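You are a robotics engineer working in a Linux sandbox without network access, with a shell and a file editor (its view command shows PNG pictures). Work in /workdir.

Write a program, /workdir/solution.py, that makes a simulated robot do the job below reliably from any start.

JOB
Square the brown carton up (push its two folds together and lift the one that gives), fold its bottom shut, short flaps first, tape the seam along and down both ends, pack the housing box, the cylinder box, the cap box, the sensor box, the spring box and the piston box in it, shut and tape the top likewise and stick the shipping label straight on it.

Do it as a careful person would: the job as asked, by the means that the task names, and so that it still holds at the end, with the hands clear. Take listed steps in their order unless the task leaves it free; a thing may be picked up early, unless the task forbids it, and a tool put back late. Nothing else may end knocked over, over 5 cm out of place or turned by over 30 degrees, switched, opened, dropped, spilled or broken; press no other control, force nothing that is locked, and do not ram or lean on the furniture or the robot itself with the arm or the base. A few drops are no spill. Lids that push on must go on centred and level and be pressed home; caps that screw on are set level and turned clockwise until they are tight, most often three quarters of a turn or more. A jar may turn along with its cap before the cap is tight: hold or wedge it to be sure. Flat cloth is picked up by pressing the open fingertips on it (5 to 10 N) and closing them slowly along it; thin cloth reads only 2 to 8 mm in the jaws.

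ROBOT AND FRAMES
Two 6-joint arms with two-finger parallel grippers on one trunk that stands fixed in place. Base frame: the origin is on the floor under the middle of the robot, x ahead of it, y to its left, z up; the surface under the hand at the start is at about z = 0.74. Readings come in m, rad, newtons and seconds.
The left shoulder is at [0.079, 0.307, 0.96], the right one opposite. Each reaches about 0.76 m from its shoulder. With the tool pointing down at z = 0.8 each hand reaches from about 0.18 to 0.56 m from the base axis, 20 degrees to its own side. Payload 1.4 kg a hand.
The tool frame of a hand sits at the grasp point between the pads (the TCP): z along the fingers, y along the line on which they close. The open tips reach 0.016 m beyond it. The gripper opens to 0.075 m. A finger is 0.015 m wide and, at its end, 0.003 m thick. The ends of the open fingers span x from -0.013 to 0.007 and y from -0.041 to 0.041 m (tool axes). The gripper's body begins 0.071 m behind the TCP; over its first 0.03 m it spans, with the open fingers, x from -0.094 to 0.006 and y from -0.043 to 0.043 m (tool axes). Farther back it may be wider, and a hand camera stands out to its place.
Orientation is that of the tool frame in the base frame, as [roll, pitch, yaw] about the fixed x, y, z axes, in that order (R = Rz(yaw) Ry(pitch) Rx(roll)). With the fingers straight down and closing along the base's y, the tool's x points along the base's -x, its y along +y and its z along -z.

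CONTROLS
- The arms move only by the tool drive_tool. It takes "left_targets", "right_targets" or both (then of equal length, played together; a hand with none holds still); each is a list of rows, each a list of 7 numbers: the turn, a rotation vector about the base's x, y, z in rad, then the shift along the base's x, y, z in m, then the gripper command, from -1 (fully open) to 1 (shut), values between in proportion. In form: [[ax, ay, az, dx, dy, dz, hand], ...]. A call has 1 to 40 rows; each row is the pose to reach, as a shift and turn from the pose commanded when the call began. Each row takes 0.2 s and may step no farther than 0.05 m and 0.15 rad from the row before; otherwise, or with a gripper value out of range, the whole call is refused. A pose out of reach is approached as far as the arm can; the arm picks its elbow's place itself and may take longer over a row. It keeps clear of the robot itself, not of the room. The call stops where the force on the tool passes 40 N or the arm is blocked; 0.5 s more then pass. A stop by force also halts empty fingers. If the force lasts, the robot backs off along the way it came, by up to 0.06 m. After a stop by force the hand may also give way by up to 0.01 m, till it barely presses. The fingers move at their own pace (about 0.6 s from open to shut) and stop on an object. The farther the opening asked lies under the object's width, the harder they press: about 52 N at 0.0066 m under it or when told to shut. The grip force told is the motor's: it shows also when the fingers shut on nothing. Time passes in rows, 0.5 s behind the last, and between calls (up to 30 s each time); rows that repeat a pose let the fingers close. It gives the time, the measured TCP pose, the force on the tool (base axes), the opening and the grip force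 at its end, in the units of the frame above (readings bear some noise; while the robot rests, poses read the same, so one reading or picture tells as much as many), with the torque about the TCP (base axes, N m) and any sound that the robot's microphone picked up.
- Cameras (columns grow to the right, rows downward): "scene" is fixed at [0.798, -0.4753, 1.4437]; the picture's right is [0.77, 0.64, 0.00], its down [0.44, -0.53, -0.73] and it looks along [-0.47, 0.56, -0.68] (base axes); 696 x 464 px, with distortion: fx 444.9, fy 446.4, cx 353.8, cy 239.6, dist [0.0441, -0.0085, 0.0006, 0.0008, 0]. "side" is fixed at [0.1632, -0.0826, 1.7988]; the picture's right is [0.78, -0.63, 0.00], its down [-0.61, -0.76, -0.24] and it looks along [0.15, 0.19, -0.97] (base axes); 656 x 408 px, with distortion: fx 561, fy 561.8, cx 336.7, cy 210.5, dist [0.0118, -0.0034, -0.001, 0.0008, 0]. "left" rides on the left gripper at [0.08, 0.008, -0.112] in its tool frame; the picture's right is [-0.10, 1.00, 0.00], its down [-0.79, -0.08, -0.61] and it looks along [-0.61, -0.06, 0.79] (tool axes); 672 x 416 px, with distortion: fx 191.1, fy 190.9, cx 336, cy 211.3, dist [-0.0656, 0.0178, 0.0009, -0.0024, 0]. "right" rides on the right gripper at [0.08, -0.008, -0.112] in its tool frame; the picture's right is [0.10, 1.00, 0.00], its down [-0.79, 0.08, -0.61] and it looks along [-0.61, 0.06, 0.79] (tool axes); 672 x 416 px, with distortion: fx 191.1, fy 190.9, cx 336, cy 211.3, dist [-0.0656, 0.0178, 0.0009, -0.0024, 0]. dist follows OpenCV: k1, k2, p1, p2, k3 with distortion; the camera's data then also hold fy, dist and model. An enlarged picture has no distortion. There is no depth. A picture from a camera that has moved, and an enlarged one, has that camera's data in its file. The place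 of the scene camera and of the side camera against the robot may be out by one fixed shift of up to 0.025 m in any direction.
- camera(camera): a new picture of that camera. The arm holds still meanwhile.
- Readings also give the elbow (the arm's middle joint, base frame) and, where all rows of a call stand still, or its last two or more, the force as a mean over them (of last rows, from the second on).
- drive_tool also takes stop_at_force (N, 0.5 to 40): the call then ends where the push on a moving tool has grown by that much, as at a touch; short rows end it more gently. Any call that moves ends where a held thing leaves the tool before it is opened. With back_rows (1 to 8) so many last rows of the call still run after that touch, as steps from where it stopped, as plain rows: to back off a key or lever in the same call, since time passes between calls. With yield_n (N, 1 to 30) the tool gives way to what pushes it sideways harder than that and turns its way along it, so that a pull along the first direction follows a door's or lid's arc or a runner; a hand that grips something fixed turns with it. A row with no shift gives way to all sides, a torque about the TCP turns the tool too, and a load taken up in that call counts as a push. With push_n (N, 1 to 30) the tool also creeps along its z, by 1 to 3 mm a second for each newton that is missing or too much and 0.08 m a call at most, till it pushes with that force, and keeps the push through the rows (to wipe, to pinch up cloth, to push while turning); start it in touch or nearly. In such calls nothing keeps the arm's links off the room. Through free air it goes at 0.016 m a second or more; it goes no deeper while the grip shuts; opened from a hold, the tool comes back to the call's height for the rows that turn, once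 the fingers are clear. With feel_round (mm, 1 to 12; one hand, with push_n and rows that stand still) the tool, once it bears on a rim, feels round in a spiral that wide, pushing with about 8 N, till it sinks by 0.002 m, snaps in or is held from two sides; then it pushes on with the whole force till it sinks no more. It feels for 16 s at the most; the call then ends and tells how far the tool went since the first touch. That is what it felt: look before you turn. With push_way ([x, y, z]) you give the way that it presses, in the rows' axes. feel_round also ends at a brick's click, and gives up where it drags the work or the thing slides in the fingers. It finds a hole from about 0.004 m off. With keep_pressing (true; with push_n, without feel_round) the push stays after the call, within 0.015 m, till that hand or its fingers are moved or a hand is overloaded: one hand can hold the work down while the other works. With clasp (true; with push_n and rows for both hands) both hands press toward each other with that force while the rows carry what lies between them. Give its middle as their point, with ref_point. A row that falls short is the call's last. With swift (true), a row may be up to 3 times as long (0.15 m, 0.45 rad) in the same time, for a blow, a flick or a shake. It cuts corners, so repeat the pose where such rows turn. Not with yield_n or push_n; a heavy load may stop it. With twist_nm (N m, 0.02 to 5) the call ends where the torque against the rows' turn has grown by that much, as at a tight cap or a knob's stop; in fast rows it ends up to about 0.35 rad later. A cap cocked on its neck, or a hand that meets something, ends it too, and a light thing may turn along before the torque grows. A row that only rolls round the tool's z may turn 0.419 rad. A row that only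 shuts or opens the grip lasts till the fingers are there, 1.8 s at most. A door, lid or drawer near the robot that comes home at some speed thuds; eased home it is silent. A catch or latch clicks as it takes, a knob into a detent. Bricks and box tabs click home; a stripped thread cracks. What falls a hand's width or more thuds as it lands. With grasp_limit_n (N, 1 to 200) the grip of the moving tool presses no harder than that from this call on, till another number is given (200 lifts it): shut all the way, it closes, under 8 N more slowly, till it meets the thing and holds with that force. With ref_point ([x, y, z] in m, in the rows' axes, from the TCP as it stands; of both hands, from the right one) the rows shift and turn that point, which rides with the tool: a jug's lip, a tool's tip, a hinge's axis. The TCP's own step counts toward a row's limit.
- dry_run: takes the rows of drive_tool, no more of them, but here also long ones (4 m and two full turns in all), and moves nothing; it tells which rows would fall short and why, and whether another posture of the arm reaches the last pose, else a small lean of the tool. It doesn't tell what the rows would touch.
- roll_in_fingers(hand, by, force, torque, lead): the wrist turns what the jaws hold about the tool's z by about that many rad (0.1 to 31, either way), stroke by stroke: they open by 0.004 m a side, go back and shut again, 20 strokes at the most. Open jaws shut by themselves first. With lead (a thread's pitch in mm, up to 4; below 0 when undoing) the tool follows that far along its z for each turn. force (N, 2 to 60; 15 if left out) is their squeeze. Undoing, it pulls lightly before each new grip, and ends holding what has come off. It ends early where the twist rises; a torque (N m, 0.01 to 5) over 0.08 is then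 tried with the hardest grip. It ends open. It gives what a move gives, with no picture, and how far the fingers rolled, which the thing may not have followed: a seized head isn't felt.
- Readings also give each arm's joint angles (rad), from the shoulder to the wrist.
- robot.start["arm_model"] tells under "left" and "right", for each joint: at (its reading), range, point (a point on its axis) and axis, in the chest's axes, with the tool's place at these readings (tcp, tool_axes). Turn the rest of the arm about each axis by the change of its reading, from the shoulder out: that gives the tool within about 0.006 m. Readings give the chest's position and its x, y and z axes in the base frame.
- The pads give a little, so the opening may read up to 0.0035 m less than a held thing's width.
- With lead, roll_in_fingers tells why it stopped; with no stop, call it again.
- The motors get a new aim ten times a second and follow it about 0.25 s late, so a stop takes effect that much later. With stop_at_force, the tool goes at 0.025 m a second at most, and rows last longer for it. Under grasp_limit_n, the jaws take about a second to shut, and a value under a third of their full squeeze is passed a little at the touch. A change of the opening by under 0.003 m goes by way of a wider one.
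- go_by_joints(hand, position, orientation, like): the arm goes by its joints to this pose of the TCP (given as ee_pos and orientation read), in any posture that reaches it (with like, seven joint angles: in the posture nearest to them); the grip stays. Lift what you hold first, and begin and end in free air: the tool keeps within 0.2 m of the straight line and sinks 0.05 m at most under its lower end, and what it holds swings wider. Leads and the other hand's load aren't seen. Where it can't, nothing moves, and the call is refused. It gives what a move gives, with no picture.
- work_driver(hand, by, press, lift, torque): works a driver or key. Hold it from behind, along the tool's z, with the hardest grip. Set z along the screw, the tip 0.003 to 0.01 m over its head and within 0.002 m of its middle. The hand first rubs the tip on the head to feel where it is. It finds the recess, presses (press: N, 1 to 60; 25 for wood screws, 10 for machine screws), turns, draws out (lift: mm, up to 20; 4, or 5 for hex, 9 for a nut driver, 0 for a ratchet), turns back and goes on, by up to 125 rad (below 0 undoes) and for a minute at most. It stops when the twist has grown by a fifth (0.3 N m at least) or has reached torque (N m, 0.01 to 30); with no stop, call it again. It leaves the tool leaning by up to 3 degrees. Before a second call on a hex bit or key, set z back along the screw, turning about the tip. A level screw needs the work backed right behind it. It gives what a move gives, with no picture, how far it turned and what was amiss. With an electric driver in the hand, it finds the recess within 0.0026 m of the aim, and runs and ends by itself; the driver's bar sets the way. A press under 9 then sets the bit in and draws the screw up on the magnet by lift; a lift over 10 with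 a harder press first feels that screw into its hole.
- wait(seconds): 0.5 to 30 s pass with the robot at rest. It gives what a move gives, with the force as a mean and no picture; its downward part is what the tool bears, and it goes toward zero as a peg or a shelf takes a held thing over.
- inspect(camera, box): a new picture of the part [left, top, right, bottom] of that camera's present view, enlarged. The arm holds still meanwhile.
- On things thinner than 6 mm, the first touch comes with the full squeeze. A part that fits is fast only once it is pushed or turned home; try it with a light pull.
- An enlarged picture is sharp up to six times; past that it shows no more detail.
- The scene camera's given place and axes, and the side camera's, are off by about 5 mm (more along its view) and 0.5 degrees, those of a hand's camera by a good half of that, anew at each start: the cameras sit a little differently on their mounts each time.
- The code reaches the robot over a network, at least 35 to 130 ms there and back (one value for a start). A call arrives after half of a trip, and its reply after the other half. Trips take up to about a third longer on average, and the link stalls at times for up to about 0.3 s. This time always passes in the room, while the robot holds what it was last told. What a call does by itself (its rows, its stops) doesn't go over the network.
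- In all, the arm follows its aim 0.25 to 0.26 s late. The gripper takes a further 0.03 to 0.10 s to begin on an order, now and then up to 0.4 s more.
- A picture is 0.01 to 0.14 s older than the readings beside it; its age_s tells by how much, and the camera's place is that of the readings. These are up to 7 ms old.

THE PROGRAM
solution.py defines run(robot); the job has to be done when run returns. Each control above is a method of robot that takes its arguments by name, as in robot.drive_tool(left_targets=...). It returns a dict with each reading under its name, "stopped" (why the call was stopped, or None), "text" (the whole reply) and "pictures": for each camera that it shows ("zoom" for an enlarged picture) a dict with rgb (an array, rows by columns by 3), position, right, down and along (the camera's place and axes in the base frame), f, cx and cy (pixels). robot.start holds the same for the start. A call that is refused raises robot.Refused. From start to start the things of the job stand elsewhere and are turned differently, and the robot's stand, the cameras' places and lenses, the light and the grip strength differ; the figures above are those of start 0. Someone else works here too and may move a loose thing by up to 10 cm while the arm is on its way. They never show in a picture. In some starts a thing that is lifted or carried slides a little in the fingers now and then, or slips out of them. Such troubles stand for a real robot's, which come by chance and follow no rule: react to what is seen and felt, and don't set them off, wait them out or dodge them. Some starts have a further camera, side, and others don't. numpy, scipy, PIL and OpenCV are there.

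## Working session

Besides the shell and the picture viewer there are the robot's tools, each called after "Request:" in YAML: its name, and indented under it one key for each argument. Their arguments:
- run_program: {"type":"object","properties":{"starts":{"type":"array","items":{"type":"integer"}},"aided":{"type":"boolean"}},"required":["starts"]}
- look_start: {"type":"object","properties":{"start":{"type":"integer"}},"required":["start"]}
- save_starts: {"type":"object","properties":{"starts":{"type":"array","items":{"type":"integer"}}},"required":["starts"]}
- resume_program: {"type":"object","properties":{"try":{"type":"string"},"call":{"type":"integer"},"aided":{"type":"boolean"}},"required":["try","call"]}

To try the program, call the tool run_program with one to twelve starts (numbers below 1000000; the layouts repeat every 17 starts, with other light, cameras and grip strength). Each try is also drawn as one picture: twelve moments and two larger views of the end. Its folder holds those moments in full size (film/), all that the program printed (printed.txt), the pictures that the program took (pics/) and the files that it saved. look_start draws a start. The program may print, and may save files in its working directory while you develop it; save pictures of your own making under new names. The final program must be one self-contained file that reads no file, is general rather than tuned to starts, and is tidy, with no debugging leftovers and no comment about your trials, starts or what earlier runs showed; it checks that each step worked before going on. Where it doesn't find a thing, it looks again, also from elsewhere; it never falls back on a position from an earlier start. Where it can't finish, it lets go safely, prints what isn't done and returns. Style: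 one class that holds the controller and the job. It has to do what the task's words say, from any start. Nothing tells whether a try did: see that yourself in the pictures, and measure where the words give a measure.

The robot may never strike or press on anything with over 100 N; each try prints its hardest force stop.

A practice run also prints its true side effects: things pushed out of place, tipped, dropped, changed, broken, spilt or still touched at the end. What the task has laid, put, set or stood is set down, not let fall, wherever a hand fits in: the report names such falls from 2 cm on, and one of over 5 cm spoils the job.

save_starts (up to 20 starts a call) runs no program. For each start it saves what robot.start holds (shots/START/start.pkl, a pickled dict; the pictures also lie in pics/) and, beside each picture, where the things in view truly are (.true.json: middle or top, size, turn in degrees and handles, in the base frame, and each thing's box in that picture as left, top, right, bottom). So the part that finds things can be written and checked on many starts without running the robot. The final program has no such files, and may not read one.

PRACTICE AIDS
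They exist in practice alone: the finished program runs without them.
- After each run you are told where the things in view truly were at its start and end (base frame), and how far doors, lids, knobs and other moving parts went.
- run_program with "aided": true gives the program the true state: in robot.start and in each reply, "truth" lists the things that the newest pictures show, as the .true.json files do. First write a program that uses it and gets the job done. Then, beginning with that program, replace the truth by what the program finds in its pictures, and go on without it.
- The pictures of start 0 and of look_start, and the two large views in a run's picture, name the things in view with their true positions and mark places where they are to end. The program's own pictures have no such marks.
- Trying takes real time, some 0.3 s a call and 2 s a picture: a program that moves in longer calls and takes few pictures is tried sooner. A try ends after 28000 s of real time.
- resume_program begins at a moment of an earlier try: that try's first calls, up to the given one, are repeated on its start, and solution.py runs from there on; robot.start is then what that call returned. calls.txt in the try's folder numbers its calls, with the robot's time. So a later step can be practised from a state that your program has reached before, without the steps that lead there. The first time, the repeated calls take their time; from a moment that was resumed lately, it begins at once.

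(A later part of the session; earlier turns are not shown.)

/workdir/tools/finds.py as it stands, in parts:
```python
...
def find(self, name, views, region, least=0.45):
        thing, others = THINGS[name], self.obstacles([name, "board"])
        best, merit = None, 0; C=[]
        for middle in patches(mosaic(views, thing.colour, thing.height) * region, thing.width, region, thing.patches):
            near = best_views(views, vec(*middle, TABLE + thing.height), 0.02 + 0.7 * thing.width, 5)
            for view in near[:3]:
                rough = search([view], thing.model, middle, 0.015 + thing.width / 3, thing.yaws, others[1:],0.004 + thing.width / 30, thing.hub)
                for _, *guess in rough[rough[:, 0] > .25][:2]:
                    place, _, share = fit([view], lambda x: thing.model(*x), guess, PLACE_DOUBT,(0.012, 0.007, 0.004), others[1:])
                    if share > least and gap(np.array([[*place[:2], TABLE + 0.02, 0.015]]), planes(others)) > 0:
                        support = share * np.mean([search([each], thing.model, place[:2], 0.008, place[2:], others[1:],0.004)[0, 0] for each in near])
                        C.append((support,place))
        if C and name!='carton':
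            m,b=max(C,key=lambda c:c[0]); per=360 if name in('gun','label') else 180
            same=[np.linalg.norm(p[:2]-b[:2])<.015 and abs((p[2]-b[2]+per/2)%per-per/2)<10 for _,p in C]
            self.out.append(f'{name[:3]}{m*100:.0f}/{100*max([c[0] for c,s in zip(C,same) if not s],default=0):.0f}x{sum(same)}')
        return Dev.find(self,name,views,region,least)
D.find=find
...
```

```bash
cd /workdir; sed -i 's/^        return Dev.find(self,name,views,region,least)/        if name in os.environ.get("SHOW","").split(): print(name,*[f"{m:.2f}{f3(p*(1e3,1e3,1),0)}" for m,p in sorted(C,key=lambda c:-c[0])[:9]])\n&/' tools/finds.py; SHOW="piston cylinder" python3 tools/finds.py runs/110_start{218,219,222} runs/104_start{208,194} runs/101_start157 | cut -c1-250; grep -vE "camera|inspect" runs/110_start216/log.txt | grep -B14 -A25 "FAIL" | cut -c1-200
```

```text
cylinder 0.57[358 367 -88] 0.44[357 367 -87] 0.43[357 366 -88] 0.43[357 369 -89] 0.42[357 369 -88] 0.41[357 367 -88] 0.41[357 367 -88] 0.38[357 369 -89]
piston 0.38[510 379 -87] 0.38[510 379 -87] 0.37[507 378 -87] 0.35[512 382 -179] 0.35[508 378 -86] 0.22[509 377 -175] 0.21[506 376 -3] 0.20[512 378 -170]
110_start218 22 ok boa36/14x3 hou74/0x6 cyl57/0x8 cap65/15x5 spr51/19x3 pis38/35x4 sen65/26x3 gun72/37x3 lab87/19x3
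cylinder 0.72[346 271 -92] 0.71[347 266 -92] 0.62[348 271 -92] 0.61[348 271 -92] 0.60[345 273 -91] 0.55[345 273 -91] 0.17[365 252 -3] 0.17[372 246 -182] 0.17[365 253 -180]
piston 0.32[500 274 -92] 0.27[500 273 -9] 0.26[498 272 -92] 0.25[497 269 -180] 0.24[496 270 -93] 0.24[500 276 0] 0.24[497 269 -180] 0.24[495 268 -4] 0.24[498 271 -88]
110_start219 23 ok boa31/13x3 hou77/20x7 cyl72/17x6 cap75/22x5 spr55/31x4 pis32/27x5 sen70/25x6 gun59/26x3 lab89/22x3
cylinder 0.59[386 268 -10] 0.50[386 270 -11] 0.48[387 264 -11] 0.47[386 270 -11] 0.47[387 263 -11] 0.45[386 270 -11] 0.18[382 223 -11] 0.15[411 280 -100]
piston 0.39[407 417 -10] 0.37[407 418 -10] 0.36[407 419 -10] 0.35[407 418 -189] 0.34[407 419 -10] 0.30[403 415 -99] 0.27[404 417 -97] 0.27[404 417 -97] 0.26[409 414 -12]
110_start222 22 ok boa38/0x3 hou56/13x5 cyl59/18x6 cap66/0x11 spr35/24x2 pis39/30x6 sen86/33x3 gun63/29x3 lab86/22x3
cylinder 0.46[441 201 -97] 0.36[441 201 -97] 0.36[441 201 -98] 0.25[439 191 -98] 0.23[442 199 -91]
piston 0.39[288 211 -96] 0.22[287 214 -96] 0.19[286 214 -183]
104_start208 23 err  car[-4 0 -1] boa[0 4 0] hou[1 1 -1] cyl[16 -3 -3] cap[1 2 -1] spr[1 1 -1] pis[-1 1 0] sen[-1 1 0] gun[-6 1 0] lab[-8 2 -1] boa23/17x3 hou41/9x5 cyl46/0x5 cap64/0x6 spr53/22x6 pis39/19x2 sen62/27x4 gun60/27x3 lab84/20x3
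cylinder 0.55[524 119 -88] 0.53[524 119 -88] 0.47[519 122 -87] 0.46[519 122 -87] 0.16[478 123 -86] 0.16[499 100 -177]
piston
104_start194 21 ok boa35/12x3 hou53/17x4 cyl55/16x4 cap58/0x3 spr68/23x3 sen79/30x4 gun68/21x3 lab89/21x3
cylinder 0.50[440 202 -97] 0.46[440 202 -99] 0.45[440 202 -98] 0.44[440 202 -98] 0.39[439 200 -97] 0.33[440 206 -96] 0.32[442 200 -95] 0.17[440 189 -97]
piston 0.46[290 214 -96] 0.46[290 214 -96] 0.40[288 216 -96] 0.39[289 217 -96] 0.35[288 217 -96] 0.24[287 217 -7] 0.23[288 215 -181] 0.22[285 215 -11] 0.18[287 217 -180]
101_start157 25 err  car[-1 1 0] boa[0 6 0] hou[1 4 0] cyl[13 16 -10] cap[1 4 0] spr[0 3 -1] pis[0 3 0] sen[1 2 0] gun[-1 2 0] lab[-3 4 0] boa30/18x3 hou57/15x6 cyl50/0x8 cap64/0x5 spr60/0x6 pis46/24x5 sen56/17x5 gun63/25x3 lab89/24x3
#158 tape Re[6 -6 -1]F[1 -1 5] op21.9 
#159 tape Re[7 -6 -1]F[2 0 6] op21.9 
#160 tape Re[6 -4 1] op21.9 Le[-4 3 -2]F[-2 2 16] lbf=99 gun[409 -11 1070 -41 89] !! heard: rip, rip
#161 tape R op21.9 Le[-3 3 -9]F[-2 2 4] carton[350 -65 861 -40 90] gun[289 83 1057 -38 89] !! heard: rip, rip, rip, rip
#162 tape RF[-2 0 -4] op21.9 Le[-3 3 -3]F[-2 2 17] gun[244 119 1023 -36 89] rbf=98 !! heard: rip
#163 tape RF[-2 2 -4] op21.9 lbf=97
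#164 tape Re[3 -4 1] op21.9 Le[-4 2 -3]F[4 1 16]  !! heard: rip
#165 tape Le[-6 2 -2]F[1 0 16] Re[3 -7 2]F[-4 3 -4] op21.9 carton[351 -68 861 -39 90]
#166 tape Le[-6 2 -2]F[0 0 15] Re[4 -10 2]F[-6 3 -4] op21.9 carton[354 -70 861 -39 90] gun[245 119 1020 -37 88]
#167 tape Re[3 -11 2]F[-8 4 -5] op21.9 
#171 tape Re[0 3 -44]F[-1 -2 -5] op21.9 Le[0 1 -27]F[0 -1 12]  !! right hand out of reach, approached as far as the arm can: row 1 (row 1: the arm would meet the other arm; short by 0.043 m and 0.0 ra
#171 tape Re[0 3 -44]F[-1 -2 -5] op21.9 Le[0 1 -27]F[0 -1 12]  !! right hand out of reach, approached as far as the arm can: row 1 (row 1: the arm would meet the other arm; short by 0.043 m and 0.0 ra
#171 tape Re[0 3 -44]F[-1 -2 -5] op21.9 Le[0 1 -27]F[0 -1 12]  !! right hand out of reach, approached as far as the arm can: row 1 (row 1: the arm would meet the other arm; short by 0.043 m and 0.0 ra
#171 tape Re[0 3 -44]F[-1 -2 -5] op21.9 Le[0 1 -27]F[0 -1 12]  !! right hand out of reach, approached as far as the arm can: row 1 (row 1: the arm would meet the other arm; short by 0.043 m and 0.0 ra
FAIL seal-bottom RuntimeError('the right hand cannot reach where it should') seal:2182 tape:2210 move:1443 drive:46
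=== fail171 call 171 t=561 real=799 cpu=128
#175 let_go L RF[0 -3 -6] op21.9 gun[269 107 1074 -36 89] lbf=96
#175 let_go L RF[0 -3 -6] op21.9 gun[269 107 1074 -36 89] lbf=96
#175 let_go L RF[0 -3 -6] op21.9 gun[269 107 1074 -36 89] lbf=96
#175 let_go L RF[0 -3 -6] op21.9 gun[269 107 1074 -36 89] lbf=96
#177 approac R op21.9 gun[378 -363 922 -95 12] ftf=2
#178 approac R op21.9 gun[413 -373 835 -93 1]
   grasp [-6 0 0] [0 0 0]
#180 approac RF[-4 -2 -3] op21.9 gun[411 -370 836 -93 1]
#181 set_dow Re[-4 0 3]F[0 1 4] op21.9 gun[409 -367 769 -93 0]
#182 set_dow R gun[409 -368 769 -90 0]
   fit4 0.70 [400 -5 -39] c88 [90 85 91 82] err[0 -1 0 0]
   fit4 0.64 [399 -5 -39] c89 [89 59 87 70] err[-1 -1 0 0]
   fit4W 0.70 [400 -5 -39] c88 [90 85 91 82] err[0 -1 0 0]
   fit4W 0.64 [399 -5 -39] c89 [89 59 87 70] err[-1 -1 0 0]
=== recover191 call 191 t=609 real=857 cpu=134
   plan shuttin taping. rolling rolling m-5  9s
#196 take R op21.9 gun[409 -372 769 -90 0]
#197 take RF[2 0 -6] op21.9 gun[410 -372 835 -90 0]
   plan gun m4  0s
   plan taping. m2  5s
#198 tape Re[-3 1 0]F[-3 0 -4] op21.9 gun[546 -115 1080 -48 88]
   grasp [-3 0 1] [0 0 0]
   plan taping. m1  7s
#200 tape L 
```

```bash
cd /workdir; sed -n 149,438p src/h_carton.py
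```

```text
    def splay(self):
        """Bends back long flaps that lean inward, since the short flaps would jam against their ends."""
        for side, bent in zip((1, -1), self.carton.upper[1::2]):
            if 2.5 - 1.5 * self.retries < bent < 12:
                self.perform(splaying(self.carton.centre()[2], side))

    def tuck_bottom(self):
        corner, square, tuck = self.carton.corner, self.carton._replace(corner=90), tucking(TABLE + RIM, 170)
        if max(square.upper) < 12:
            site = self.plan([tuck, pinching(90), towing(TABLE + RIM)], square.site, roaming=square).site
            self.perform(carrying(pinching(corner), pinching(92), seen_from(square.site, site)),
                         {"site": site, "corner": 90})
            if corner < 76 or self.carton.corner < 86:
                self.perform(overbending(self.carton.corner), {"corner": 90})
        self.splay()
        self.perform(tuck, {"upper": (90, 0, 90, 0)})

    def lay_down(self):
        self.make_room([ROLL_DOWN, ROLL_OVER], TAPING_SITE)
        site = self.carton.site + OFF_MIDDLE * heading(self.carton.site[2] + 90)
        self.perform(ROLL_DOWN, Carton(site, 90, lower=90)._asdict())

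    def turn_upright(self):
        self.make_room([ROLL_OVER], TAPING_SITE)
        site = self.carton.site - OFF_MIDDLE * heading(self.carton.site[2] + 90)
        self.perform(ROLL_OVER, {"site": site, "lying": False})

    def tow(self, recipes, liked, reserved=()):
        """Drags the carton to where these recipes have most room, by its far flap if that stands upright."""
        centre, friction = self.carton.centre()[2], 0.3 + 0.25 * len(self.done & set(BOXES))
        hold = clasping(centre * Z) if self.carton.lying or max(self.carton.upper[1::2]) > 12 else towing(centre)
        site = self.plan([*recipes, hold], liked, roaming=self.carton, reserved=reserved).site
        if not alike(site, self.carton.site):
            self.perform(carrying(hold, hold, seen_from(self.carton.site, site), friction), {"site": site})

    def make_room(self, recipes, liked, reserved=(), anyway=False):
        """Tows the carton if the recipes lack room where it is."""
        if anyway or self.plan(recipes, self.carton.site).margin < -0.01:
            self.tow(recipes, liked, reserved)

    def tuck_top(self):
        tuck = tucking(TABLE + FACE, 124)
        self.tow([tuck], TUCKING_SITE)
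        self.splay()
        self.perform(tuck, *({"upper": (right, 0, left, 0)} for right, left in ((65, 65), (65, 15), (15, 65))))

    # ------------------------------------------------------------ taking things up

    def locate(self, name):
        """Looks all over the table for a thing that is not where it was; gives its name as it now stands, or None."""
        stances = [stance for stance in THINGS if stance.startswith(name)]
        self.places = {other: place for other, place in self.places.items() if other not in stances}
        views = self.look_round(OVER_MIDDLE + OVER_SIDE)
        place, merit, stance = max(((*self.find(stance, views, self.haunt(name, True), 0.55), stance)
                                    for stance in stances), key=lambda found: found[1])
        if merit < 0.27:
            return None
        self.places[stance] = place
        return stance

    def take(self, name, recipe):
        """Takes up a thing by a recipe in the frame of its place, after a look from just above it."""
        for _ in range(4):
            if name not in self.places:
                raise RuntimeError(f"the {name} is not where it was")
            place = self.places[name]
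            turns = (0, 180) if name in BLOCKS else (0,)
            plan = min((self.plan([recipe], place + (0, 0, by), [name, "board"]) for by in turns),
                       key=lambda plan: np.linalg.norm(plan.costs))
            if plan.margin < -0.03:
                del self.places[name]
                raise RuntimeError(f"the {name} is out of reach")
            self.places[name], steps = plan.site, plan.steps[0]
            self.approach(at_site(plan.site, steps)[0])
            views = self.watch(vec(*place[:2], TABLE), 0.27) + [self.look(hand) for hand in aims_of(steps[0])]
            if not (self.update(name, views, True) or any(self.update(name, [view]) for view in views[::-1])):
                del self.places[name]
            elif alike(self.places[name], plan.site):
                self.update(name, views[-1:])
                off_board = np.any(np.abs(seen_from(self.places["board"], self.places[name])[:2]) > BOARD_SIZE / 2)
                steps = at_site(self.places[name], steps, (TABLE - BOARD_TOP) * (name in BLOCKS and off_board))
                self.taken = name, self.places[name], steps
                self.move(*steps)
                return self.places.pop(name)
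        raise RuntimeError(f"the {name} does not lie still")

    def set_down(self, name, place, steps):
        """Lays a held thing at a place, going back through the steps that take it up there."""
        above, beside, down, low, high = steps
        self.approach(high)
        self.move(low._replace(pace=0.012), down._replace(pace=0.004, hold=1, grips=None))
        self.places[name] = place
        self.move(beside._replace(hold=3), above)
        self.update(name, [self.look(hand) for hand in aims_of(above)], True)

    def true_grasp(self, hand, parts, grasp):
        """How a hand truly holds a thing with these parts, as its own camera shows, or None if it does not."""
        views, (pos, rot) = [self.look(hand)], self.true_pose(hand)

        def changed(x):
            return grasp[0] + x[:3], from_rotvec(x[3:]) @ grasp[1]

        def model(x):
            axes = rot @ changed(x)[1].T
            return [part._replace(pos=pos - axes @ changed(x)[0], rot=axes) for part in parts]

        found = [fit(views, model, np.r_[along, np.zeros(5)], (0.008, 0.001, 0.004, 0.015, 0.06, 0.015))[::2]
                 for along in np.linspace(-0.08, 0.08, 9)]
        x, share = max(found, key=lambda result: result[1] - 0.1 * (abs(result[0][0]) > 0.012))
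        return changed(x) if share > 0.3 else None

    def gun_grasp(self):
        return self.true_grasp("right", gun_parts("gun", 0, 0, 0), GUN_GRASP)

    def handy_place(self, place):
        """This place for the gun or, if it is hard to take up there, a better one close by."""
        def room(there):
            return min(0.005, *(self.plan([taking_gun()], there + by * Z, ["carton", "gun"]).margin for by in (0, 7)))

        return max((place + by for by in product((0, 0.02, -0.02), (0, 0.02, -0.02), (0, -8, 8))), key=room)

    def fetch_gun(self):
        """Sees to it that the gun lies on its own side and within reach, bringing it back to its place if need be."""
        stances, enough = [*GUN_STANCES, "gun"], -0.003 if self.retries else -0.02
        for _ in stances:
            stance = next((name for name in stances if name in self.places), None) or self.locate("gun")
            if stance is None:
                raise RuntimeError("the tape gun is not to be seen")
            place, without = self.places[stance], [stance, "board"]
            if stance == "gun" and self.plan([taking_gun()], place, ["carton", *without]).margin > enough:
                return
            grasp = min(handle_grasps(stance), key=lambda grasp: np.linalg.norm(np.r_[
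                self.plan([fetching_gun(stance, grasp)], place, without).costs,
                self.plan([tipping_gun(stance, grasp)], self.gun_place, without).costs]))
            self.fetched = stance, grasp
            self.take(stance, fetching_gun(stance, grasp))
            self.put_gun_back()

    # ------------------------------------------------------------ sealing

    def seal(self, end):
        """Shuts the long flaps that face up and tapes them."""
        centre = self.carton.centre()[2]
        shutting, *later = {"bottom": (shutting_bottom, ROLL_DOWN, ROLL_OVER),
                            "top": (shutting_top, labelling(PINCHES[1]))}[end]
        self.fetch_gun()
        bent = max(self.carton.upper[1], 0)
        shutting = shutting(bent) if bent < 30 else shutting_again(centre, bent)
        self.make_room([shutting, taping(centre), *later], TAPING_SITE, [self.room_for_gun()], anyway=bent < 12)
        changes = [{"upper": (90, far, 90, near)} for far, near in ((90, 90), (50, 50), (90, 25), (45, 8), (15, 50))]
        if min(self.carton.upper[1::2]) < 72:
            self.perform(shutting, *changes)
        self.outcomes = tuple(self.carton._replace(**change) for change in changes)
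        if min(self.carton.upper[1::2]) < 55:
            raise RuntimeError("the long flaps did not shut")
        self.carton, self.outcomes = self.outcomes[0], self.outcomes[:2]
        self.fetched = None
        place = self.take("gun", taking_gun())
        if self.plan([taking_gun()], self.gun_place, ()).margin < -0.01:
            self.gun_place = place
        self.tape()
        self.put_gun_back()
        if not np.nanmin(self.tape_profile(self.see())) > 0.075:
            raise RuntimeError("the tape has a gap")
        self.done.add(end)

    def room_for_gun(self):
        """The space that the carton must leave for the hand that takes the gun."""
        body = self.body("right", at_site(self.places["gun"], taking_gun().steps(0.058))[1].right)
        return shadow(np.vstack([body.hand, body.links]) + (0, 0, 0, 0.008), self.carton.centre()[2] + FACE)

    def tape(self):
        centre, site = self.carton.centre()[2], self.carton.site
        self.travel("right", at_site(site, self.steps_for(taping(centre), site))[0].right)
        grasp = self.gun_grasp()
        if grasp is None or np.linalg.norm(grasp[0] - GUN_GRASP[0]) > 0.018:
            raise RuntimeError("the tape gun does not sit in the hand as it should")
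        above, hold, *steps = at_site(site, self.steps_for(taping(centre, grasp), site))
        wall, corner, rest = steps[:4], steps[4:7], steps[7:]
        if not self.busy("left"):
            self.travel("left", above.left)
            self.move(hold)
        self.move(above._replace(left=None), *wall)
        ahead = -heading(site[2])
        yielded = max(-self.miss("right", wall[-1].right) @ ahead - 0.006, 0)
        for further in (0, 0.008, 0.016):
            self.move(*at_site((yielded + further) * ahead, corner))
            if self.miss("right", self.aims["right"])[2] < 0.012:
                self.move(*at_site(yielded * ahead, rest))
                return
        raise RuntimeError("the roller does not get over the edge")

    def tape_profile(self, views):
        """How much yellower the seam is than the card beside it, from the left leg's end to the right one's."""
        top, rot = self.carton.centre() + FACE * Z, turn(Z, self.carton.site[2])
        depths = np.arange(0.014, 0.036, 0.01)
        spots = ([(-END * X - depth * Z, -X) for depth in depths[::-1]]
                 + [(x * X, Z) for x in np.linspace(-0.1, 0.1, 21)] + [(END * X - depth * Z, X) for depth in depths])
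        profile = np.full(len(spots), np.nan)
        for index, (spot, normal) in enumerate(spots):
            points = top + (spot + np.outer((-0.008, 0.008, -0.045, 0.045), Y)) @ rot.T
            for view in views:
                pixels, facing = project(view, points), unit(view["pose"][0] - points[0]) @ rot @ normal
                if facing > 0.25 and sample(view["free"], pixels).min() > 0.9:
                    yellow = sample(view["tone"], pixels) @ (1, -1, 0)
                    profile[index] = np.fmax(profile[index], yellow[:2].min() - yellow[2:].mean())
        return profile

    def put_gun_back(self):
        """Lays the gun in its place; one that had fallen is tipped over there, and has to be sought anew."""
        self.park("left")
        place = self.gun_place
        if self.fetched:
            steps = at_site(place, self.steps_for(tipping_gun(*self.fetched), place, ()))
            self.approach(steps[0])
            self.move(*steps)
            self.places[self.fetched[0]] = place
            self.park("right")
            self.locate("gun")
            return
        self.approach(at_site(place, self.steps_for(taking_gun(), place))[-1])
        self.set_down("gun", place, at_site(place, self.steps_for(taking_gun(self.gun_grasp() or GUN_GRASP), place)))

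    # ------------------------------------------------------------ packing and labelling

    def pack(self, name):
        if not self.busy("left"):
            stance = name if name in self.places else self.locate(name)
            if stance is None and np.linalg.norm((self.lost_at - self.carton.centre())[:2]) < END:
                self.done.add(name)
                return
            if stance in FALLEN:
                yaw = self.take(stance, laying(stance))[2] + 90 * stance.endswith("end")
                self.places[name] = vec(*self.aims["left"].pos[:2], yaw)
            self.make_room([stowing(box) for box in BOXES if box not in self.done], PACKING_SITE,
                           anyway=not (self.done & set(BOXES) or self.retries))
            self.park("right")
            self.take(name, taking_box(name))
        self.approach(at_site(self.carton.site, self.steps_for(stowing(name), self.carton.site))[0])
        grasp = self.true_grasp("left", box_parts(name, 0, 0, 0), box_grasp(name))
        slid = grasp[0] - box_grasp(name)[0] if grasp else ZERO
        if abs(slid[0]) > 0.012 or not (grasp or self.retries):
            self.set_down(*self.taken)
            raise RuntimeError(f"the {name} box does not sit in the hand as it should")
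        self.move(*self.begin(stowing(name, slid)))
        self.done.add(name)

    def lay_label(self):
        self.park("left")
        if not self.busy("right"):
            if "label" not in self.places and not self.locate("label"):
                raise RuntimeError("the label is not to be seen")
            self.pinch = max(PINCHES, key=lambda pinch: min(
                self.plan([taking_label(pinch)], self.places["label"], ["label", "board"]).margin, 0)
                + 0.1 * min(self.plan([labelling(pinch)], self.carton.site).margin, 0))
            self.make_room([labelling(self.pinch)], TAPING_SITE)
            self.places["label"] = self.take("label", taking_label(self.pinch))
        site = self.carton.site
        above, *steps = self.steps_for(labelling(self.pinch), site)
        self.approach(*at_site(site, [above]))
        views = self.see() + [self.look("right")]
        if not alike(site, self.carton.site):
            raise RuntimeError("the carton has moved")

        def model(x):
            return label_parts(LABEL_SPOT + vec(0.016, 0, x[3]), x[4], *x[:3] + self.pinch.turned)

        doubt = (0.01, 0.01, 10, 0.004, 4)
        hanging = fit(views, model, np.r_[site, CARTON_TOP + 0.079, 46], doubt)[0]
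        share = max(fit([view], model, hanging, doubt, [0.004])[2] for view in views)
        if share < 0.4:
            if self.retries and share < 0.2 and self.update("label", self.watch(vec(*self.taken[1][:2], TABLE), 0.27)):
                self.aims["right"] = self.aims["right"]._replace(load=NO_LOAD)
            raise RuntimeError("the label does not hang in the fingers as it should")
        self.park("left")
        self.move(*at_site(self.carton.site, at_site(seen_from(hanging[:3], site), steps)))
        self.done.add("laid")

    def press_label(self):
        views, site = self.see(), self.carton.site + self.pinch.turned
        place, share = self.refind(views, lambda x: label_parts(CARTON_TOP * Z, 0, *x),
                                   site + turn(Z, site[2]) @ LABEL_SPOT, PLACE_DOUBT, (), True)
        if share < 0.5:
            raise RuntimeError("the label is not on the carton")
        steps = at_site(place, self.steps_for(dabbing(), place))
        self.park("left")
        self.approach(steps[0])
        self.move(*steps)
        self.done.add("pressed")
```

```bash
cd /workdir; sed -n 410,458p src/e_moves.py; grep "^#171" runs/110_start216/log.txt | head -1; sh tools/lg.sh 110_start216 150 158 200;  sh tools/lg.sh 110_start216 198 232 220; echo; sh tools/lg.sh 110_start219 120 215 200 | grep -A45 "take R" | head -70
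```

```text
def taping(centre, grasp=GUN_GRASP):
    """Rolls tape up the right end, along the seam and down the left end, and cuts it off.

    The left hand holds the flaps till the tape does, and then backs the carton from beside the seam.
    """
    def steps(hold_x, hold_along, skew, back_x, back_y, back_along, back_away, back_yaw):
        def roll(x, z, tilt, along=0, up=0, **how):
            rot = turn(Z, skew * np.interp(tilt, (62, 88), (1, 0))) @ turn(Y, tilt) @ turn(X, 90)
            aim = holding(GUN_LOAD, grasp, vec(x, 0.003, centre + FACE + z), rot, ROLLER, vec(along, 0, up))
            return Step(right=aim, **{"pace": 0.006, **how})

        def back(y, along=0):
            return touching(vec(back_x, y, centre + FACE + 0.002), leaning(back_along, back_away, heading(back_yaw)),
                            0, vec(along, 0, -15))

        hold, out, radius = holding_down(centre, hold_x, hold_along, 18), END + ROLLER_RADIUS, ROLLER_RADIUS
        beside, behind = back(0.058), back(back_y)
        return [roll(out + 0.03, 0.03, 80, left=shifted(hold, 0.04 * Z)), Step(hold, pace=0.01),
                roll(out + 0.018, 0.003 - LEG, 88, pace=0.02, exact=True),
                roll(out, 0.003 - LEG, 88, -7, hold=2, left=hold._replace(force=hold.force + 2.5 * X)),
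                roll(out, -0.017, 88, -6.5, 0.5, exact=True),
                roll(out, -0.008, 88, -1.2, 0.5, left=hold), roll(out - 0.003, 0.017, 88, -1, 0.5),
                roll(END - 0.007, radius + 0.01, 88, -0.5, hold=1), roll(END - 0.012, radius, 88, -0.5, -7),
                roll(0.035, radius, 78, -0.5, -10, exact=True),
                Step(shifted(hold, ZERO), pace=0.01), Step(shifted(hold, vec(-0.02, 0.02, 0.04), opening=0)),
                Step(shifted(beside, 0.03 * Z)), Step(beside, pace=0.01),
                roll(-0.04, radius, 60, -0.5, -10), roll(0.025 - END, radius, 47, -0.5, -10),
                *(Step(aim, pace=0.015) for aim in (shifted(beside, 0.015 * Z), shifted(behind, 0.015 * Z), behind)),
                roll(0.004 - END, radius, 44, 0, -3.5), roll(-out - 0.003, 0.004, 43, 0, -0.5),
                roll(-out - 0.005, -0.015, 42), roll(-out, -0.012, 41, 3, -0.5, exact=True),
                roll(-out, -0.012, 40, 8, -0.5, left=back(back_y, -3), exact=True),
                roll(-out, -LEG, 40, 8, -0.5), roll(-out, 0.001 - LEG, 62, 4, -1),
                roll(-out - 0.025, 0.005 - LEG, 62, left=behind), roll(-out - 0.025, 0.05, 62, pace=0.015),
                Step(shifted(behind, 0.04 * Z), pace=0.015)]

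    return Recipe(steps, HOLD_CHOICES + [(-6, 0, 6), (-0.05, -0.01, 0.03), (0, 0.008, 0.022), (-10, 15, 45),
                                         (-56, -44, -20), (120, 180, 240)])


# Where each box goes in the carton: its middle, what it stands on, the grasp's place along it and the tool's lean.
Slot = namedtuple("Slot", "x y above grasp along")
SLOTS = {"housing": Slot(0.055, 0.03, 0, -0.037, 8), "cylinder": Slot(0.055, -0.03, 0, -0.037, 8),
         "cap": Slot(-0.036, -0.03, 0, 0.035, 0), "sensor": Slot(-0.032, 0.03, 0, 0.031, 0),
         "spring": Slot(0.004, -0.03, 0.036, 0.005, 4), "piston": Slot(0.004, 0.03, 0.03, 0.005, 4)}
CARTON_FLOOR = TABLE + 0.008
PACKING_SITE = vec(0.41, 0.0, -40)

#171 tape Re[0 3 -44]F[-1 -2 -5] op21.9 Le[0 1 -27]F[0 -1 12]  !! right hand out of reach, approached as far as the arm can: row 1 (row 1: the arm would meet the other arm; short by 0.043 m and 0.0 rad)
#150 tape RF[-4 -1 -6] op21.9 gun[546 -129 997 -94 88]
#151 tape Re[-9 4 -2]F[2 -5 -6] op21.9 Le[3 18 -8]F[0 5 17] gun[531 -118 1030 -93 87] !! heard: rip
#152 tape Re[-11 2 -3]F[2 -5 -6] op21.9 gun[531 -118 1031 -97 87]
#153 tape Re[-11 2 -2]F[2 -6 -7] op21.9  !! heard: rip
#154 tape RF[4 2 -4] op21.9 Le[2 18 -8]F[2 2 17] gun[532 -116 1043 -81 88] kbf=86
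#155 tape Re[-5 2 1]F[3 0 6] op21.9 gun[513 -102 1063 -88 88] kbf=91 !! heard: rip
#156 tape RF[3 0 6] op21.9 Le[0 16 -9]F[3 2 16] gun[449 -43 1069 -46 89] !! heard: rip, rip
#157 tape Re[5 -5 -1]F[1 -1 4] op21.9 
#158 tape Re[6 -6 -1]F[1 -1 5] op21.9 
#198 tape Re[-3 1 0]F[-3 0 -4] op21.9 gun[546 -115 1080 -48 88]
   grasp [-3 0 1] [0 0 0]
   plan taping. m1  7s
#200 tape L 
#201 tape Le[-25 22 -12]F[-3 1 23] 
#202 tape R op21.9 Le[-25 22 -12]F[-2 1 22] gun[552 -123 996 -88 88]
#203 tape Re[-9 2 -3]F[-1 -5 -7] op21.9 Le[-23 22 -12]F[-5 3 23] gun[540 -115 1028 -90 88] !! heard: rip
#204 tape Re[-10 1 -3]F[2 -6 -6] op21.9 gun[541 -113 1031 -92 88]
#205 tape Re[-11 1 -3]F[2 -5 -6] op21.9  !! heard: rip
#206 tape RF[-1 0 -6] op21.9 Le[-25 22 -13]F[-3 3 23] gun[540 -112 1041 -80 88]
#207 tape Re[-7 0 2]F[3 1 6] op21.9 gun[519 -99 1063 -80 88] !! heard: rip
#208 tape Re[7 -5 0]F[2 0 6] op21.9 Le[-24 22 -13]F[-2 3 22] gun[458 -43 1069 -41 89] !! heard: rip, rip
#209 tape Re[7 -5 0]F[5 1 7] op21.9 gun[453 -39 1069 -42 89]
#210 tape Re[6 -5 -1] op21.9 
#211 tape Re[7 -6 1]F[1 0 6] op21.9 Le[-5 4 -3]F[-1 2 17] op0.3 gun[420 -14 1070 -39 89] !! heard: rip, rip
#212 tape Re[0 -3 -3]F[0 -4 4] op21.9 Le[-1 4 -10]F[-4 1 1] op0.3 gun[292 81 1056 -36 89] !! heard: rip, rip, rip
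#213 tape RF[-1 5 -1] op21.9 Le[-1 4 -3]F[-2 1 17] op0.3 gun[248 117 1023 -34 89] !! heard: rip
#214 tape Re[1 0 -3]F[-2 3 -5] op21.9 
#215 tape Re[4 -4 1]F[-6 6 -5] op21.9 Le[-3 3 -3]F[2 -1 15] op0.3  !! heard: rip
#216 tape Le[-4 3 -3]F[1 2 15] op0.3 
#217 tape Le[-5 3 -3]F[0 1 16] op0.3 carton[356 -73 861 -38 90]
#218 tape Re[4 -8 0]F[-6 3 -4] op21.9 
#219 tape Re[-1 -12 -11]F[-2 -3 -8] op21.9 Le[-6 8 -22] op0.3 carton[357 -70 861 -38 90] gun[272 100 1093 -40 86] !! heard: rip, snap
#220 tape Re[-1 -9 -10]F[-1 -3 -8] op21.9 L op0.3 
#222 approac RF[1 1 -4] op21.9 gun[379 -360 920 -94 10]
#223 approac R op21.9 gun[412 -371 831 -93 2]
   grasp [-5 0 2] [0 -3 0]
#225 approac R op21.9 gun[411 -369 834 -93 0]
#226 set_dow Re[-3 0 3]F[-6 -1 6] op21.9 gun[410 -367 770 -93 1]
#227 set_dow R gun[412 -369 769 -87 0]
   fit4 0.72 [401 -8 -38] c88 [90 84 93 83] err[1 -2 0 0]
   fit4 0.61 [401 -8 -38] c89 [91 58 92 68] err[1 -2 0 0]
   tape [46 50 55 57 60 61 63 63 57 56 54] min46

#155 take R op21.8 gun[403 -521 771 -83 3]
#156 take RF[5 0 -7] op21.8 gun[403 -521 839 -83 3]
#157 tape RF[6 -2 1] op21.8 gun[476 -278 1087 -73 87]
   grasp [0 0 -1] [0 3 0]
#159 tape R op21.8 Le[0 16 -8]F[-1 2 17] gun[483 -281 995 -85 89]
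#160 tape R op21.8 gun[484 -285 998 -84 89]
#161 tape Re[-12 10 -1]F[1 -5 -6] op21.8 Le[5 10 -7]F[-1 1 16] carton[294 -182 862 -52 89] lbf=98 gun[467 -267 1031 -91 89] kbf=90 !! heard: rip
#162 tape Re[-13 9 -2]F[-1 -4 -6] op21.8 gun[470 -266 1031 -105 88]
#163 tape Re[-14 9 -3]F[2 -4 -6] op21.8 
#164 tape Re[-14 10 -3]F[1 -5 -5] op21.8 gun[472 -265 1032 -109 88]
#165 tape Re[-7 7 1]F[-1 0 -6] op21.8 Le[3 12 -8]F[1 0 16] gun[469 -265 1042 -84 89]
#166 tape RF[1 -1 5] op21.8 carton[296 -186 861 -52 90] gun[457 -249 1064 -69 89] !! heard: rip
#167 tape Re[6 -5 0]F[1 -1 6] op21.8 Le[7 7 -8]F[2 0 14] gun[409 -178 1070 -52 90] !! heard: rip
#168 tape Re[7 -5 0]F[2 -1 5] op21.8 gun[404 -174 1070 -51 90]
#169 tape Re[6 -5 0]F[2 -1 5] op21.8 
#170 tape Re[4 -4 1]F[0 -1 6] op21.8 Le[3 4 -4]F[1 0 17] gun[391 -160 1070 -51 90] lbf=96 !! heard: snap, rip, rip
#171 tape RF[1 -2 4] op21.8 Le[3 5 -10]F[7 -1 -1] gun[282 -16 1057 -48 90] !! heard: rip
#172 tape RF[-2 4 -4] op21.8 LF[-1 2 16] gun[249 28 1023 -48 89] !! heard: snap
#173 tape RF[0 3 -6] op21.8 gun[246 26 1024 -48 89]
#174 tape Re[4 -4 2]F[-3 4 -4] op21.8 LF[4 -1 16] gun[246 26 1021 -49 89]
#175 tape Le[3 3 -2]F[1 -1 15] Re[4 -4 3]F[-4 6 -4] op21.8 carton[299 -187 861 -52 90]
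#176 tape Le[5 3 -2]F[3 -2 15] 
#177 tape Le[6 3 -2]F[3 -2 15] 
#178 tape RF[0 -2 -5] op21.8 Le[2 5 -24] gun[269 7 1106 -48 90]
#179 tape RF[0 -1 -5] op21.8 L 
#182 approac Re[-4 2 -4]F[-6 -1 -4] op21.8 gun[435 -503 852 -94 7]
#183 approac Re[-4 1 -2] op21.8 gun[403 -514 832 -95 1]
   grasp [-1 0 0] [0 0 0]
#186 set_dow Re[-2 0 5]F[-2 1 5] op21.8 gun[406 -515 769 -95 1]
#187 set_dow R gun[408 -516 769 -89 0]
   fit3 0.77 [375 -142 -52] c89 [82 88 80 89] err[0 -2 0 -1]
   fit3 0.65 [375 -142 -52] c89 [79 58 90 66] err[0 -3 0 -1]
   tape [1 -1 -1 0 -1 21 56 56 51 51 50] min-1
FAIL seal-bottom RuntimeError('the tape has a gap') seal:2185
#195 let_go L R 
   fit3 0.68 [375 -141 -51] c88 [79 88 80 89] err[0 -2 0 0]
   plan shuttin taping. rolling rolling m1  13s
#207 take R op21.8 gun[410 -518 771 -88 3]
#208 take RF[-1 1 -4] op21.8 gun[408 -518 840 -88 2]
   plan taping. m6  11s
#209 tape R op21.8 gun[476 -278 1083 -70 87]
   grasp [-1 0 -1] [0 2 0]
#211 tape LF[-4 6 -3] 
#212 tape Le[-14 20 -8]F[0 1 21] 
#213 tape Re[-5 2 -1] op21.8 Le[-14 19 -8]F[0 2 21] gun[481 -281 997 -98 89]
#214 tape RF[-4 2 -6] op21.8 gun[486 -283 998 -96 89]
#215 tape Re[-11 6 0]F[1 -4 -6] op21.8 Le[-15 23 -9]F[-5 3 23] carton[298 -184 862 -51 89] gun[467 -270 1032 -94 88] !! heard: rip
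```

```bash
cd /workdir; sed -n 59,182p src/f_core.py; sed -n 232,303p src/f_core.py
```

```text
    def command(self, hand, aim, drag):
        joints = loaded(hand, aim, self.joints(hand, aim)[0]) + drag
        return chain(hand, np.clip(joints, JOINT_RANGE[:, 0] + 0.02, JOINT_RANGE[:, 1] - 0.02))[:2]

    def move(self, *steps):
        """Takes the hands through the steps, in as few calls as may be."""
        paths = {hand: [self.aims[hand]] for step in steps for hand in aims_of(step)}
        for index, step in enumerate(steps):
            ends = {hand: (path[-1], getattr(step, hand) or path[-1]) for hand, path in paths.items()}
            count = max(self.rows_between(hand, *ends[hand], step.pace) for hand in paths)
            for hand, (start, end) in ends.items():
                paths[hand] += [blend(start, end, row / count) for row in range(1, count + 1)] + [end] * step.hold
            if step.grips or step.short or step.exact or index == len(steps) - 1:
                for first in range(1, len(paths[hand]), 40):
                    self.drive({hand: path[first:first + 40] for hand, path in paths.items()})
                if step.exact:
                    self.settle(step)
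                paths = {hand: [self.aims[hand]] for hand in paths}
                self.check(step)

    def miss(self, hand, aim):
        """From where the aim's point of the tool is to where it should be."""
        pos, rot = self.true_pose(hand)
        return aim.pos - pos + (aim.rot - rot) @ aim.at

    def check(self, step):
        for hand, aim in aims_of(step).items():
            if step.grips and not max(step.grips - 0.006, 0.0004) < self.opening(hand) < step.grips + 0.009:
                raise RuntimeError(f"the {hand} hand does not hold what it should")
            miss = self.miss(hand, aim)
            if step.short and (miss[2] < -step.short or np.linalg.norm(miss[:2]) > 0.026):
                raise RuntimeError(f"the {hand} hand does not get down to where it should")

    def settle(self, step):
        """Nudges the hands till they are at their aims, but for the way in which they press."""
        for _ in range(3):
            nudged = {}
            for hand, aim in aims_of(step).items():
                miss = self.miss(hand, aim)
                miss -= unit(aim.force) * (miss @ unit(aim.force))
                if np.linalg.norm(miss) > 0.05:
                    raise RuntimeError(f"something holds the {hand} hand back")
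                if np.linalg.norm(miss) > 0.0016:
                    nudge = np.clip(0.8 * miss, -0.012, 0.012)
                    nudged[hand] = [aim._replace(pos=self.aims[hand].pos + share * nudge) for share in (0.4, 0.8, 1)]
            if not nudged:
                return
            self.drive(nudged)

    def rows_between(self, hand, start, end, pace):
        (pos0, rot0), (pos1, rot1) = (self.command(hand, aim, 0) for aim in (start, end))
        return int(max(np.linalg.norm(pos1 - pos0) / pace, np.linalg.norm(to_rotvec(rot1 @ rot0.T)) / 0.12)) + 1

    def rows_for(self, hand, path):
        """The rows that take a hand along a path, leading each joint by what its friction holds it back."""
        (sent_pos, sent_rot), before, rows = self.sent[hand], self.joints(hand, self.aims[hand])[0], [np.zeros(7)]
        for aim in path:
            joints, last = self.joints(hand, aim)[0], from_rotvec(rows[-1][:3])
            self.drag[hand], before = np.clip(self.drag[hand] + 2 * (joints - before), -JOINT_DRAG, JOINT_DRAG), joints
            pos, rot = self.command(hand, aim, self.drag[hand])
            turned = from_rotvec(at_most(to_rotvec(rot @ sent_rot.T @ last.T), 0.145)) @ last
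            moved = rows[-1][3:6] + at_most(pos - sent_pos - rows[-1][3:6], 0.049)
            rows.append(np.r_[to_rotvec(turned), moved, 1 - 2 * aim.opening / WIDE])
        return np.array(rows)

    def drive(self, paths):
        """Sends the hands along paths of equal length, going on past rows that fall only a little short."""
        rows = {hand: self.rows_for(hand, path) for hand, path in paths.items()}
        reply = self.call("drive_tool", **{hand + "_targets": rows[hand][1:].tolist() for hand in paths},
                          grasp_limit_n=min(aim.load.squeeze for path in paths.values() for aim in path))
        if reply["stopped"]:
            for hand in HANDS:
                self.sent[hand] = self.read_pose(hand)
                self.aims[hand] = Aim(*self.true_pose(hand), self.aims[hand].opening, load=self.aims[hand].load)
            self.unsure = set(HANDS)
            raise RuntimeError(reply["stopped"])
        shorts = {hand: (int(row), float(metres), float(radians)) for hand, row, metres, radians in re.findall(
            r"(left|right) hand out of reach.*?row (\d+).*?short by (\S+) m and (\S+) rad", reply["text"])}
        done = min([row for row, _, _ in shorts.values()] + [len(path) for path in paths.values()])
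        for hand, path in paths.items():
            (before, row), (_, metres, radians) = rows[hand][done - 1:done + 1], shorts.get(hand, ZERO)
            self.sent[hand] = (self.sent[hand][0] + row[3:6] + at_most((before - row)[3:6], metres),
                               from_rotvec(row[:3] + at_most((before - row)[:3], radians)) @ self.sent[hand][1])
            self.aims[hand] = path[done - 1]
        self.unsure |= set(shorts)
        for hand, (_, metres, radians) in shorts.items():
            if metres > 0.03 or radians > 0.14:
                self.aims[hand] = self.aim_at(hand, joints_for(hand, *self.sent[hand])[0])
                raise RuntimeError(f"the {hand} hand cannot reach where it should")
        if any(path[done:] for path in paths.values()):
            self.drive({hand: path[done:] for hand, path in paths.items()})

    def body(self, hand, aim):
        joints, room = self.joints(hand, aim)
        told = loaded(hand, aim, joints)
        balls, arm = hand_balls(round(aim.opening, 3)), chain(hand, told)
        told_links = link_balls(arm)
        links = link_balls(chain(hand, joints)) if aim.force.any() else told_links
        return Body(np.vstack([placed(np.vstack([balls, aim.load.balls]), aim.pos, aim.rot), links[-2:]]), links[:-2],
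                    np.vstack([placed(balls, arm.tcp, arm.rot), told_links[-2:]]), told_links[:-2],
                    min(room - 0.1, joint_room(told), 2 * (JOINT_GIVE - np.abs(told - joints).max()),
                        6 * (TOOL_GIVE - np.linalg.norm(arm.tcp - aim.pos))))

    def clearance(self, own, other, solids):
        """The room to spare between one arm's body and itself, the other's, the stand, walls and solids."""
        real, hand, links = np.vstack(own[:2]), own.told_hand, own.told_links
        least = min(gap(np.vstack([hand, links[-3:]]), STAND) - 0.028, gap(own.hand, STAND) - 0.012,
                    apart(hand[:-2], links[:6]) - 0.022, gap(real, solids),
                    (on_floor(self.room, real) - 1.55 * real[:, 3]).min())
        if other is not None:
            least = min(least, apart(real, np.vstack(other[:2])) - 0.01,
                        *(apart(one.hand, two.links[5:10]) - 0.045 for one, two in ((own, other), (other, own))),
                        apart(hand, other.told_hand) - 0.013, apart(hand[:-2], other.told_links) - 0.05,
                        apart(links, np.vstack([other.told_hand[:-2], other.told_links])) - 0.05)
        return least

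    def obstacles(self, without=()):
        """The parts of all things that stand on the table."""
        parts = [TABLE_TOP] + (self.carton.parts() if self.carton and "carton" not in without else [])
        for name, place in self.places.items():
            if name not in without and name != "carton":
                parts += THINGS[name].model(*place)
        return parts

    def busy(self, hand):
        """Whether a hand presses on something or carries it."""
        return bool(self.aims[hand].force.any() or self.aims[hand].load.name)

    def margins(self, steps, solids):
        """For each aim of the steps, the room to spare in the joints and round the arm, in metres."""
        margins, bodies = [], {hand: self.body(hand, self.aims[hand]) for hand in HANDS if self.busy(hand)}
        for step in steps:
            bodies.update({hand: self.body(hand, aim) for hand, aim in aims_of(step).items()})
            for hand in aims_of(step):
                margins += [0.1 * bodies[hand].room, self.clearance(bodies[hand], bodies.get(OTHER[hand]), solids)]
        return margins

    def footing(self, rim, solids, site):
        """The room to spare round a carton's rim at a site, and between its foot and the table's edge."""
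        balls = placed(rim, vec(*site[:2], 0), turn(Z, site[2]))
        return [gap(balls, solids), on_floor(self.room, balls).min() - 0.02,
                on_floor(self.table, 0.75 * balls[:, :2] + 0.25 * site[:2]).min()]

    def plan(self, recipes, site, without=("carton",), roaming=None, reserved=()):
        """Chooses the recipes' arguments, and a site for a `roaming` carton, so that most room is left.

        After repeated trouble the choices vary a little.
        """
        solids = planes(self.obstacles(without))
        footing = partial(self.footing, roaming and rim_balls(roaming), planes([*self.obstacles(without), *reserved]))
        sites = [(0.15, site[0], 0.65), (-0.4, site[1], 0.4), (-160, site[2], 30)] if roaming else []
        low, best, high = np.reshape(sum((list(recipe.choices) for recipe in recipes), sites), (-1, 3)).T
        chance = np.random.default_rng(self.retries)
        liked = 1 + np.clip(chance.normal((best - low) / (high - low), 0.1 * (self.retries > 1)), 0.02, 0.98)

        @lru_cache(None)
        def judge(index, place, choice):
            steps = recipes[index].steps(*choice)
            return steps, self.margins(at_site(place, steps), solids)

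        def outcome(shares):
            values = iter(low + (shares - 1) * (high - low))
            place = vec(*islice(values, 3)) if roaming else site
            judged = [judge(index, tuple(place), tuple(islice(values, len(recipe.choices))))
                      for index, recipe in enumerate(recipes)]
            margins = sum((margins for _, margins in judged), [])
            if roaming:
                margins += footing(place) * 4 + [footing(on_way)[0] + EASE
                                                 for on_way in np.linspace(roaming.site, place, 6)[1:-1]]
            lack = np.maximum(1 - np.array(margins) / EASE, 0)
            return Plan(min(margins), place, [steps for steps, _ in judged],
                        np.r_[lack * (1 + np.minimum(lack, 3)), 0.7 * (shares - liked)])

        def cost(shares):
            return np.linalg.norm(outcome(shares).costs)

        if len(liked) == 0 or cost(liked) == 0:
            return outcome(liked)
        starts, spread = [liked], np.where(np.arange(len(liked)) < len(sites), 1, 6)
        for _ in range(6000 if roaming else 12):
            shares = np.clip(liked + chance.normal(0.1, 0.15, len(liked)), 1.02, 1.98)
            shares[:len(sites)] = chance.uniform(1, 2, len(sites))
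            if len(starts) < 120 and (not roaming or min(footing(low + (shares - 1) * (high - low))) > 0):
                starts.append(shares)
        starts.sort(key=cost)
        found = starts[0]
        for index in range(7 if roaming else 2):
            nearby = np.clip(found + chance.normal(0, 0.02, (30, len(liked))) * spread, 1.02, 1.98)
            start = starts[index] if index < min(len(starts), 4) else min(nearby, key=cost)
            found = min(found, optimize.least_squares(lambda x: outcome(x).costs, start, bounds=(1, 2), diff_step=0.002,
                                                      x_scale=0.03 * spread, ftol=0.003, max_nfev=18).x, key=cost)
            if cost(found) < 1 + 0.25 * index:
                break
        return outcome(found)

    # ------------------------------------------------------------ looking
```

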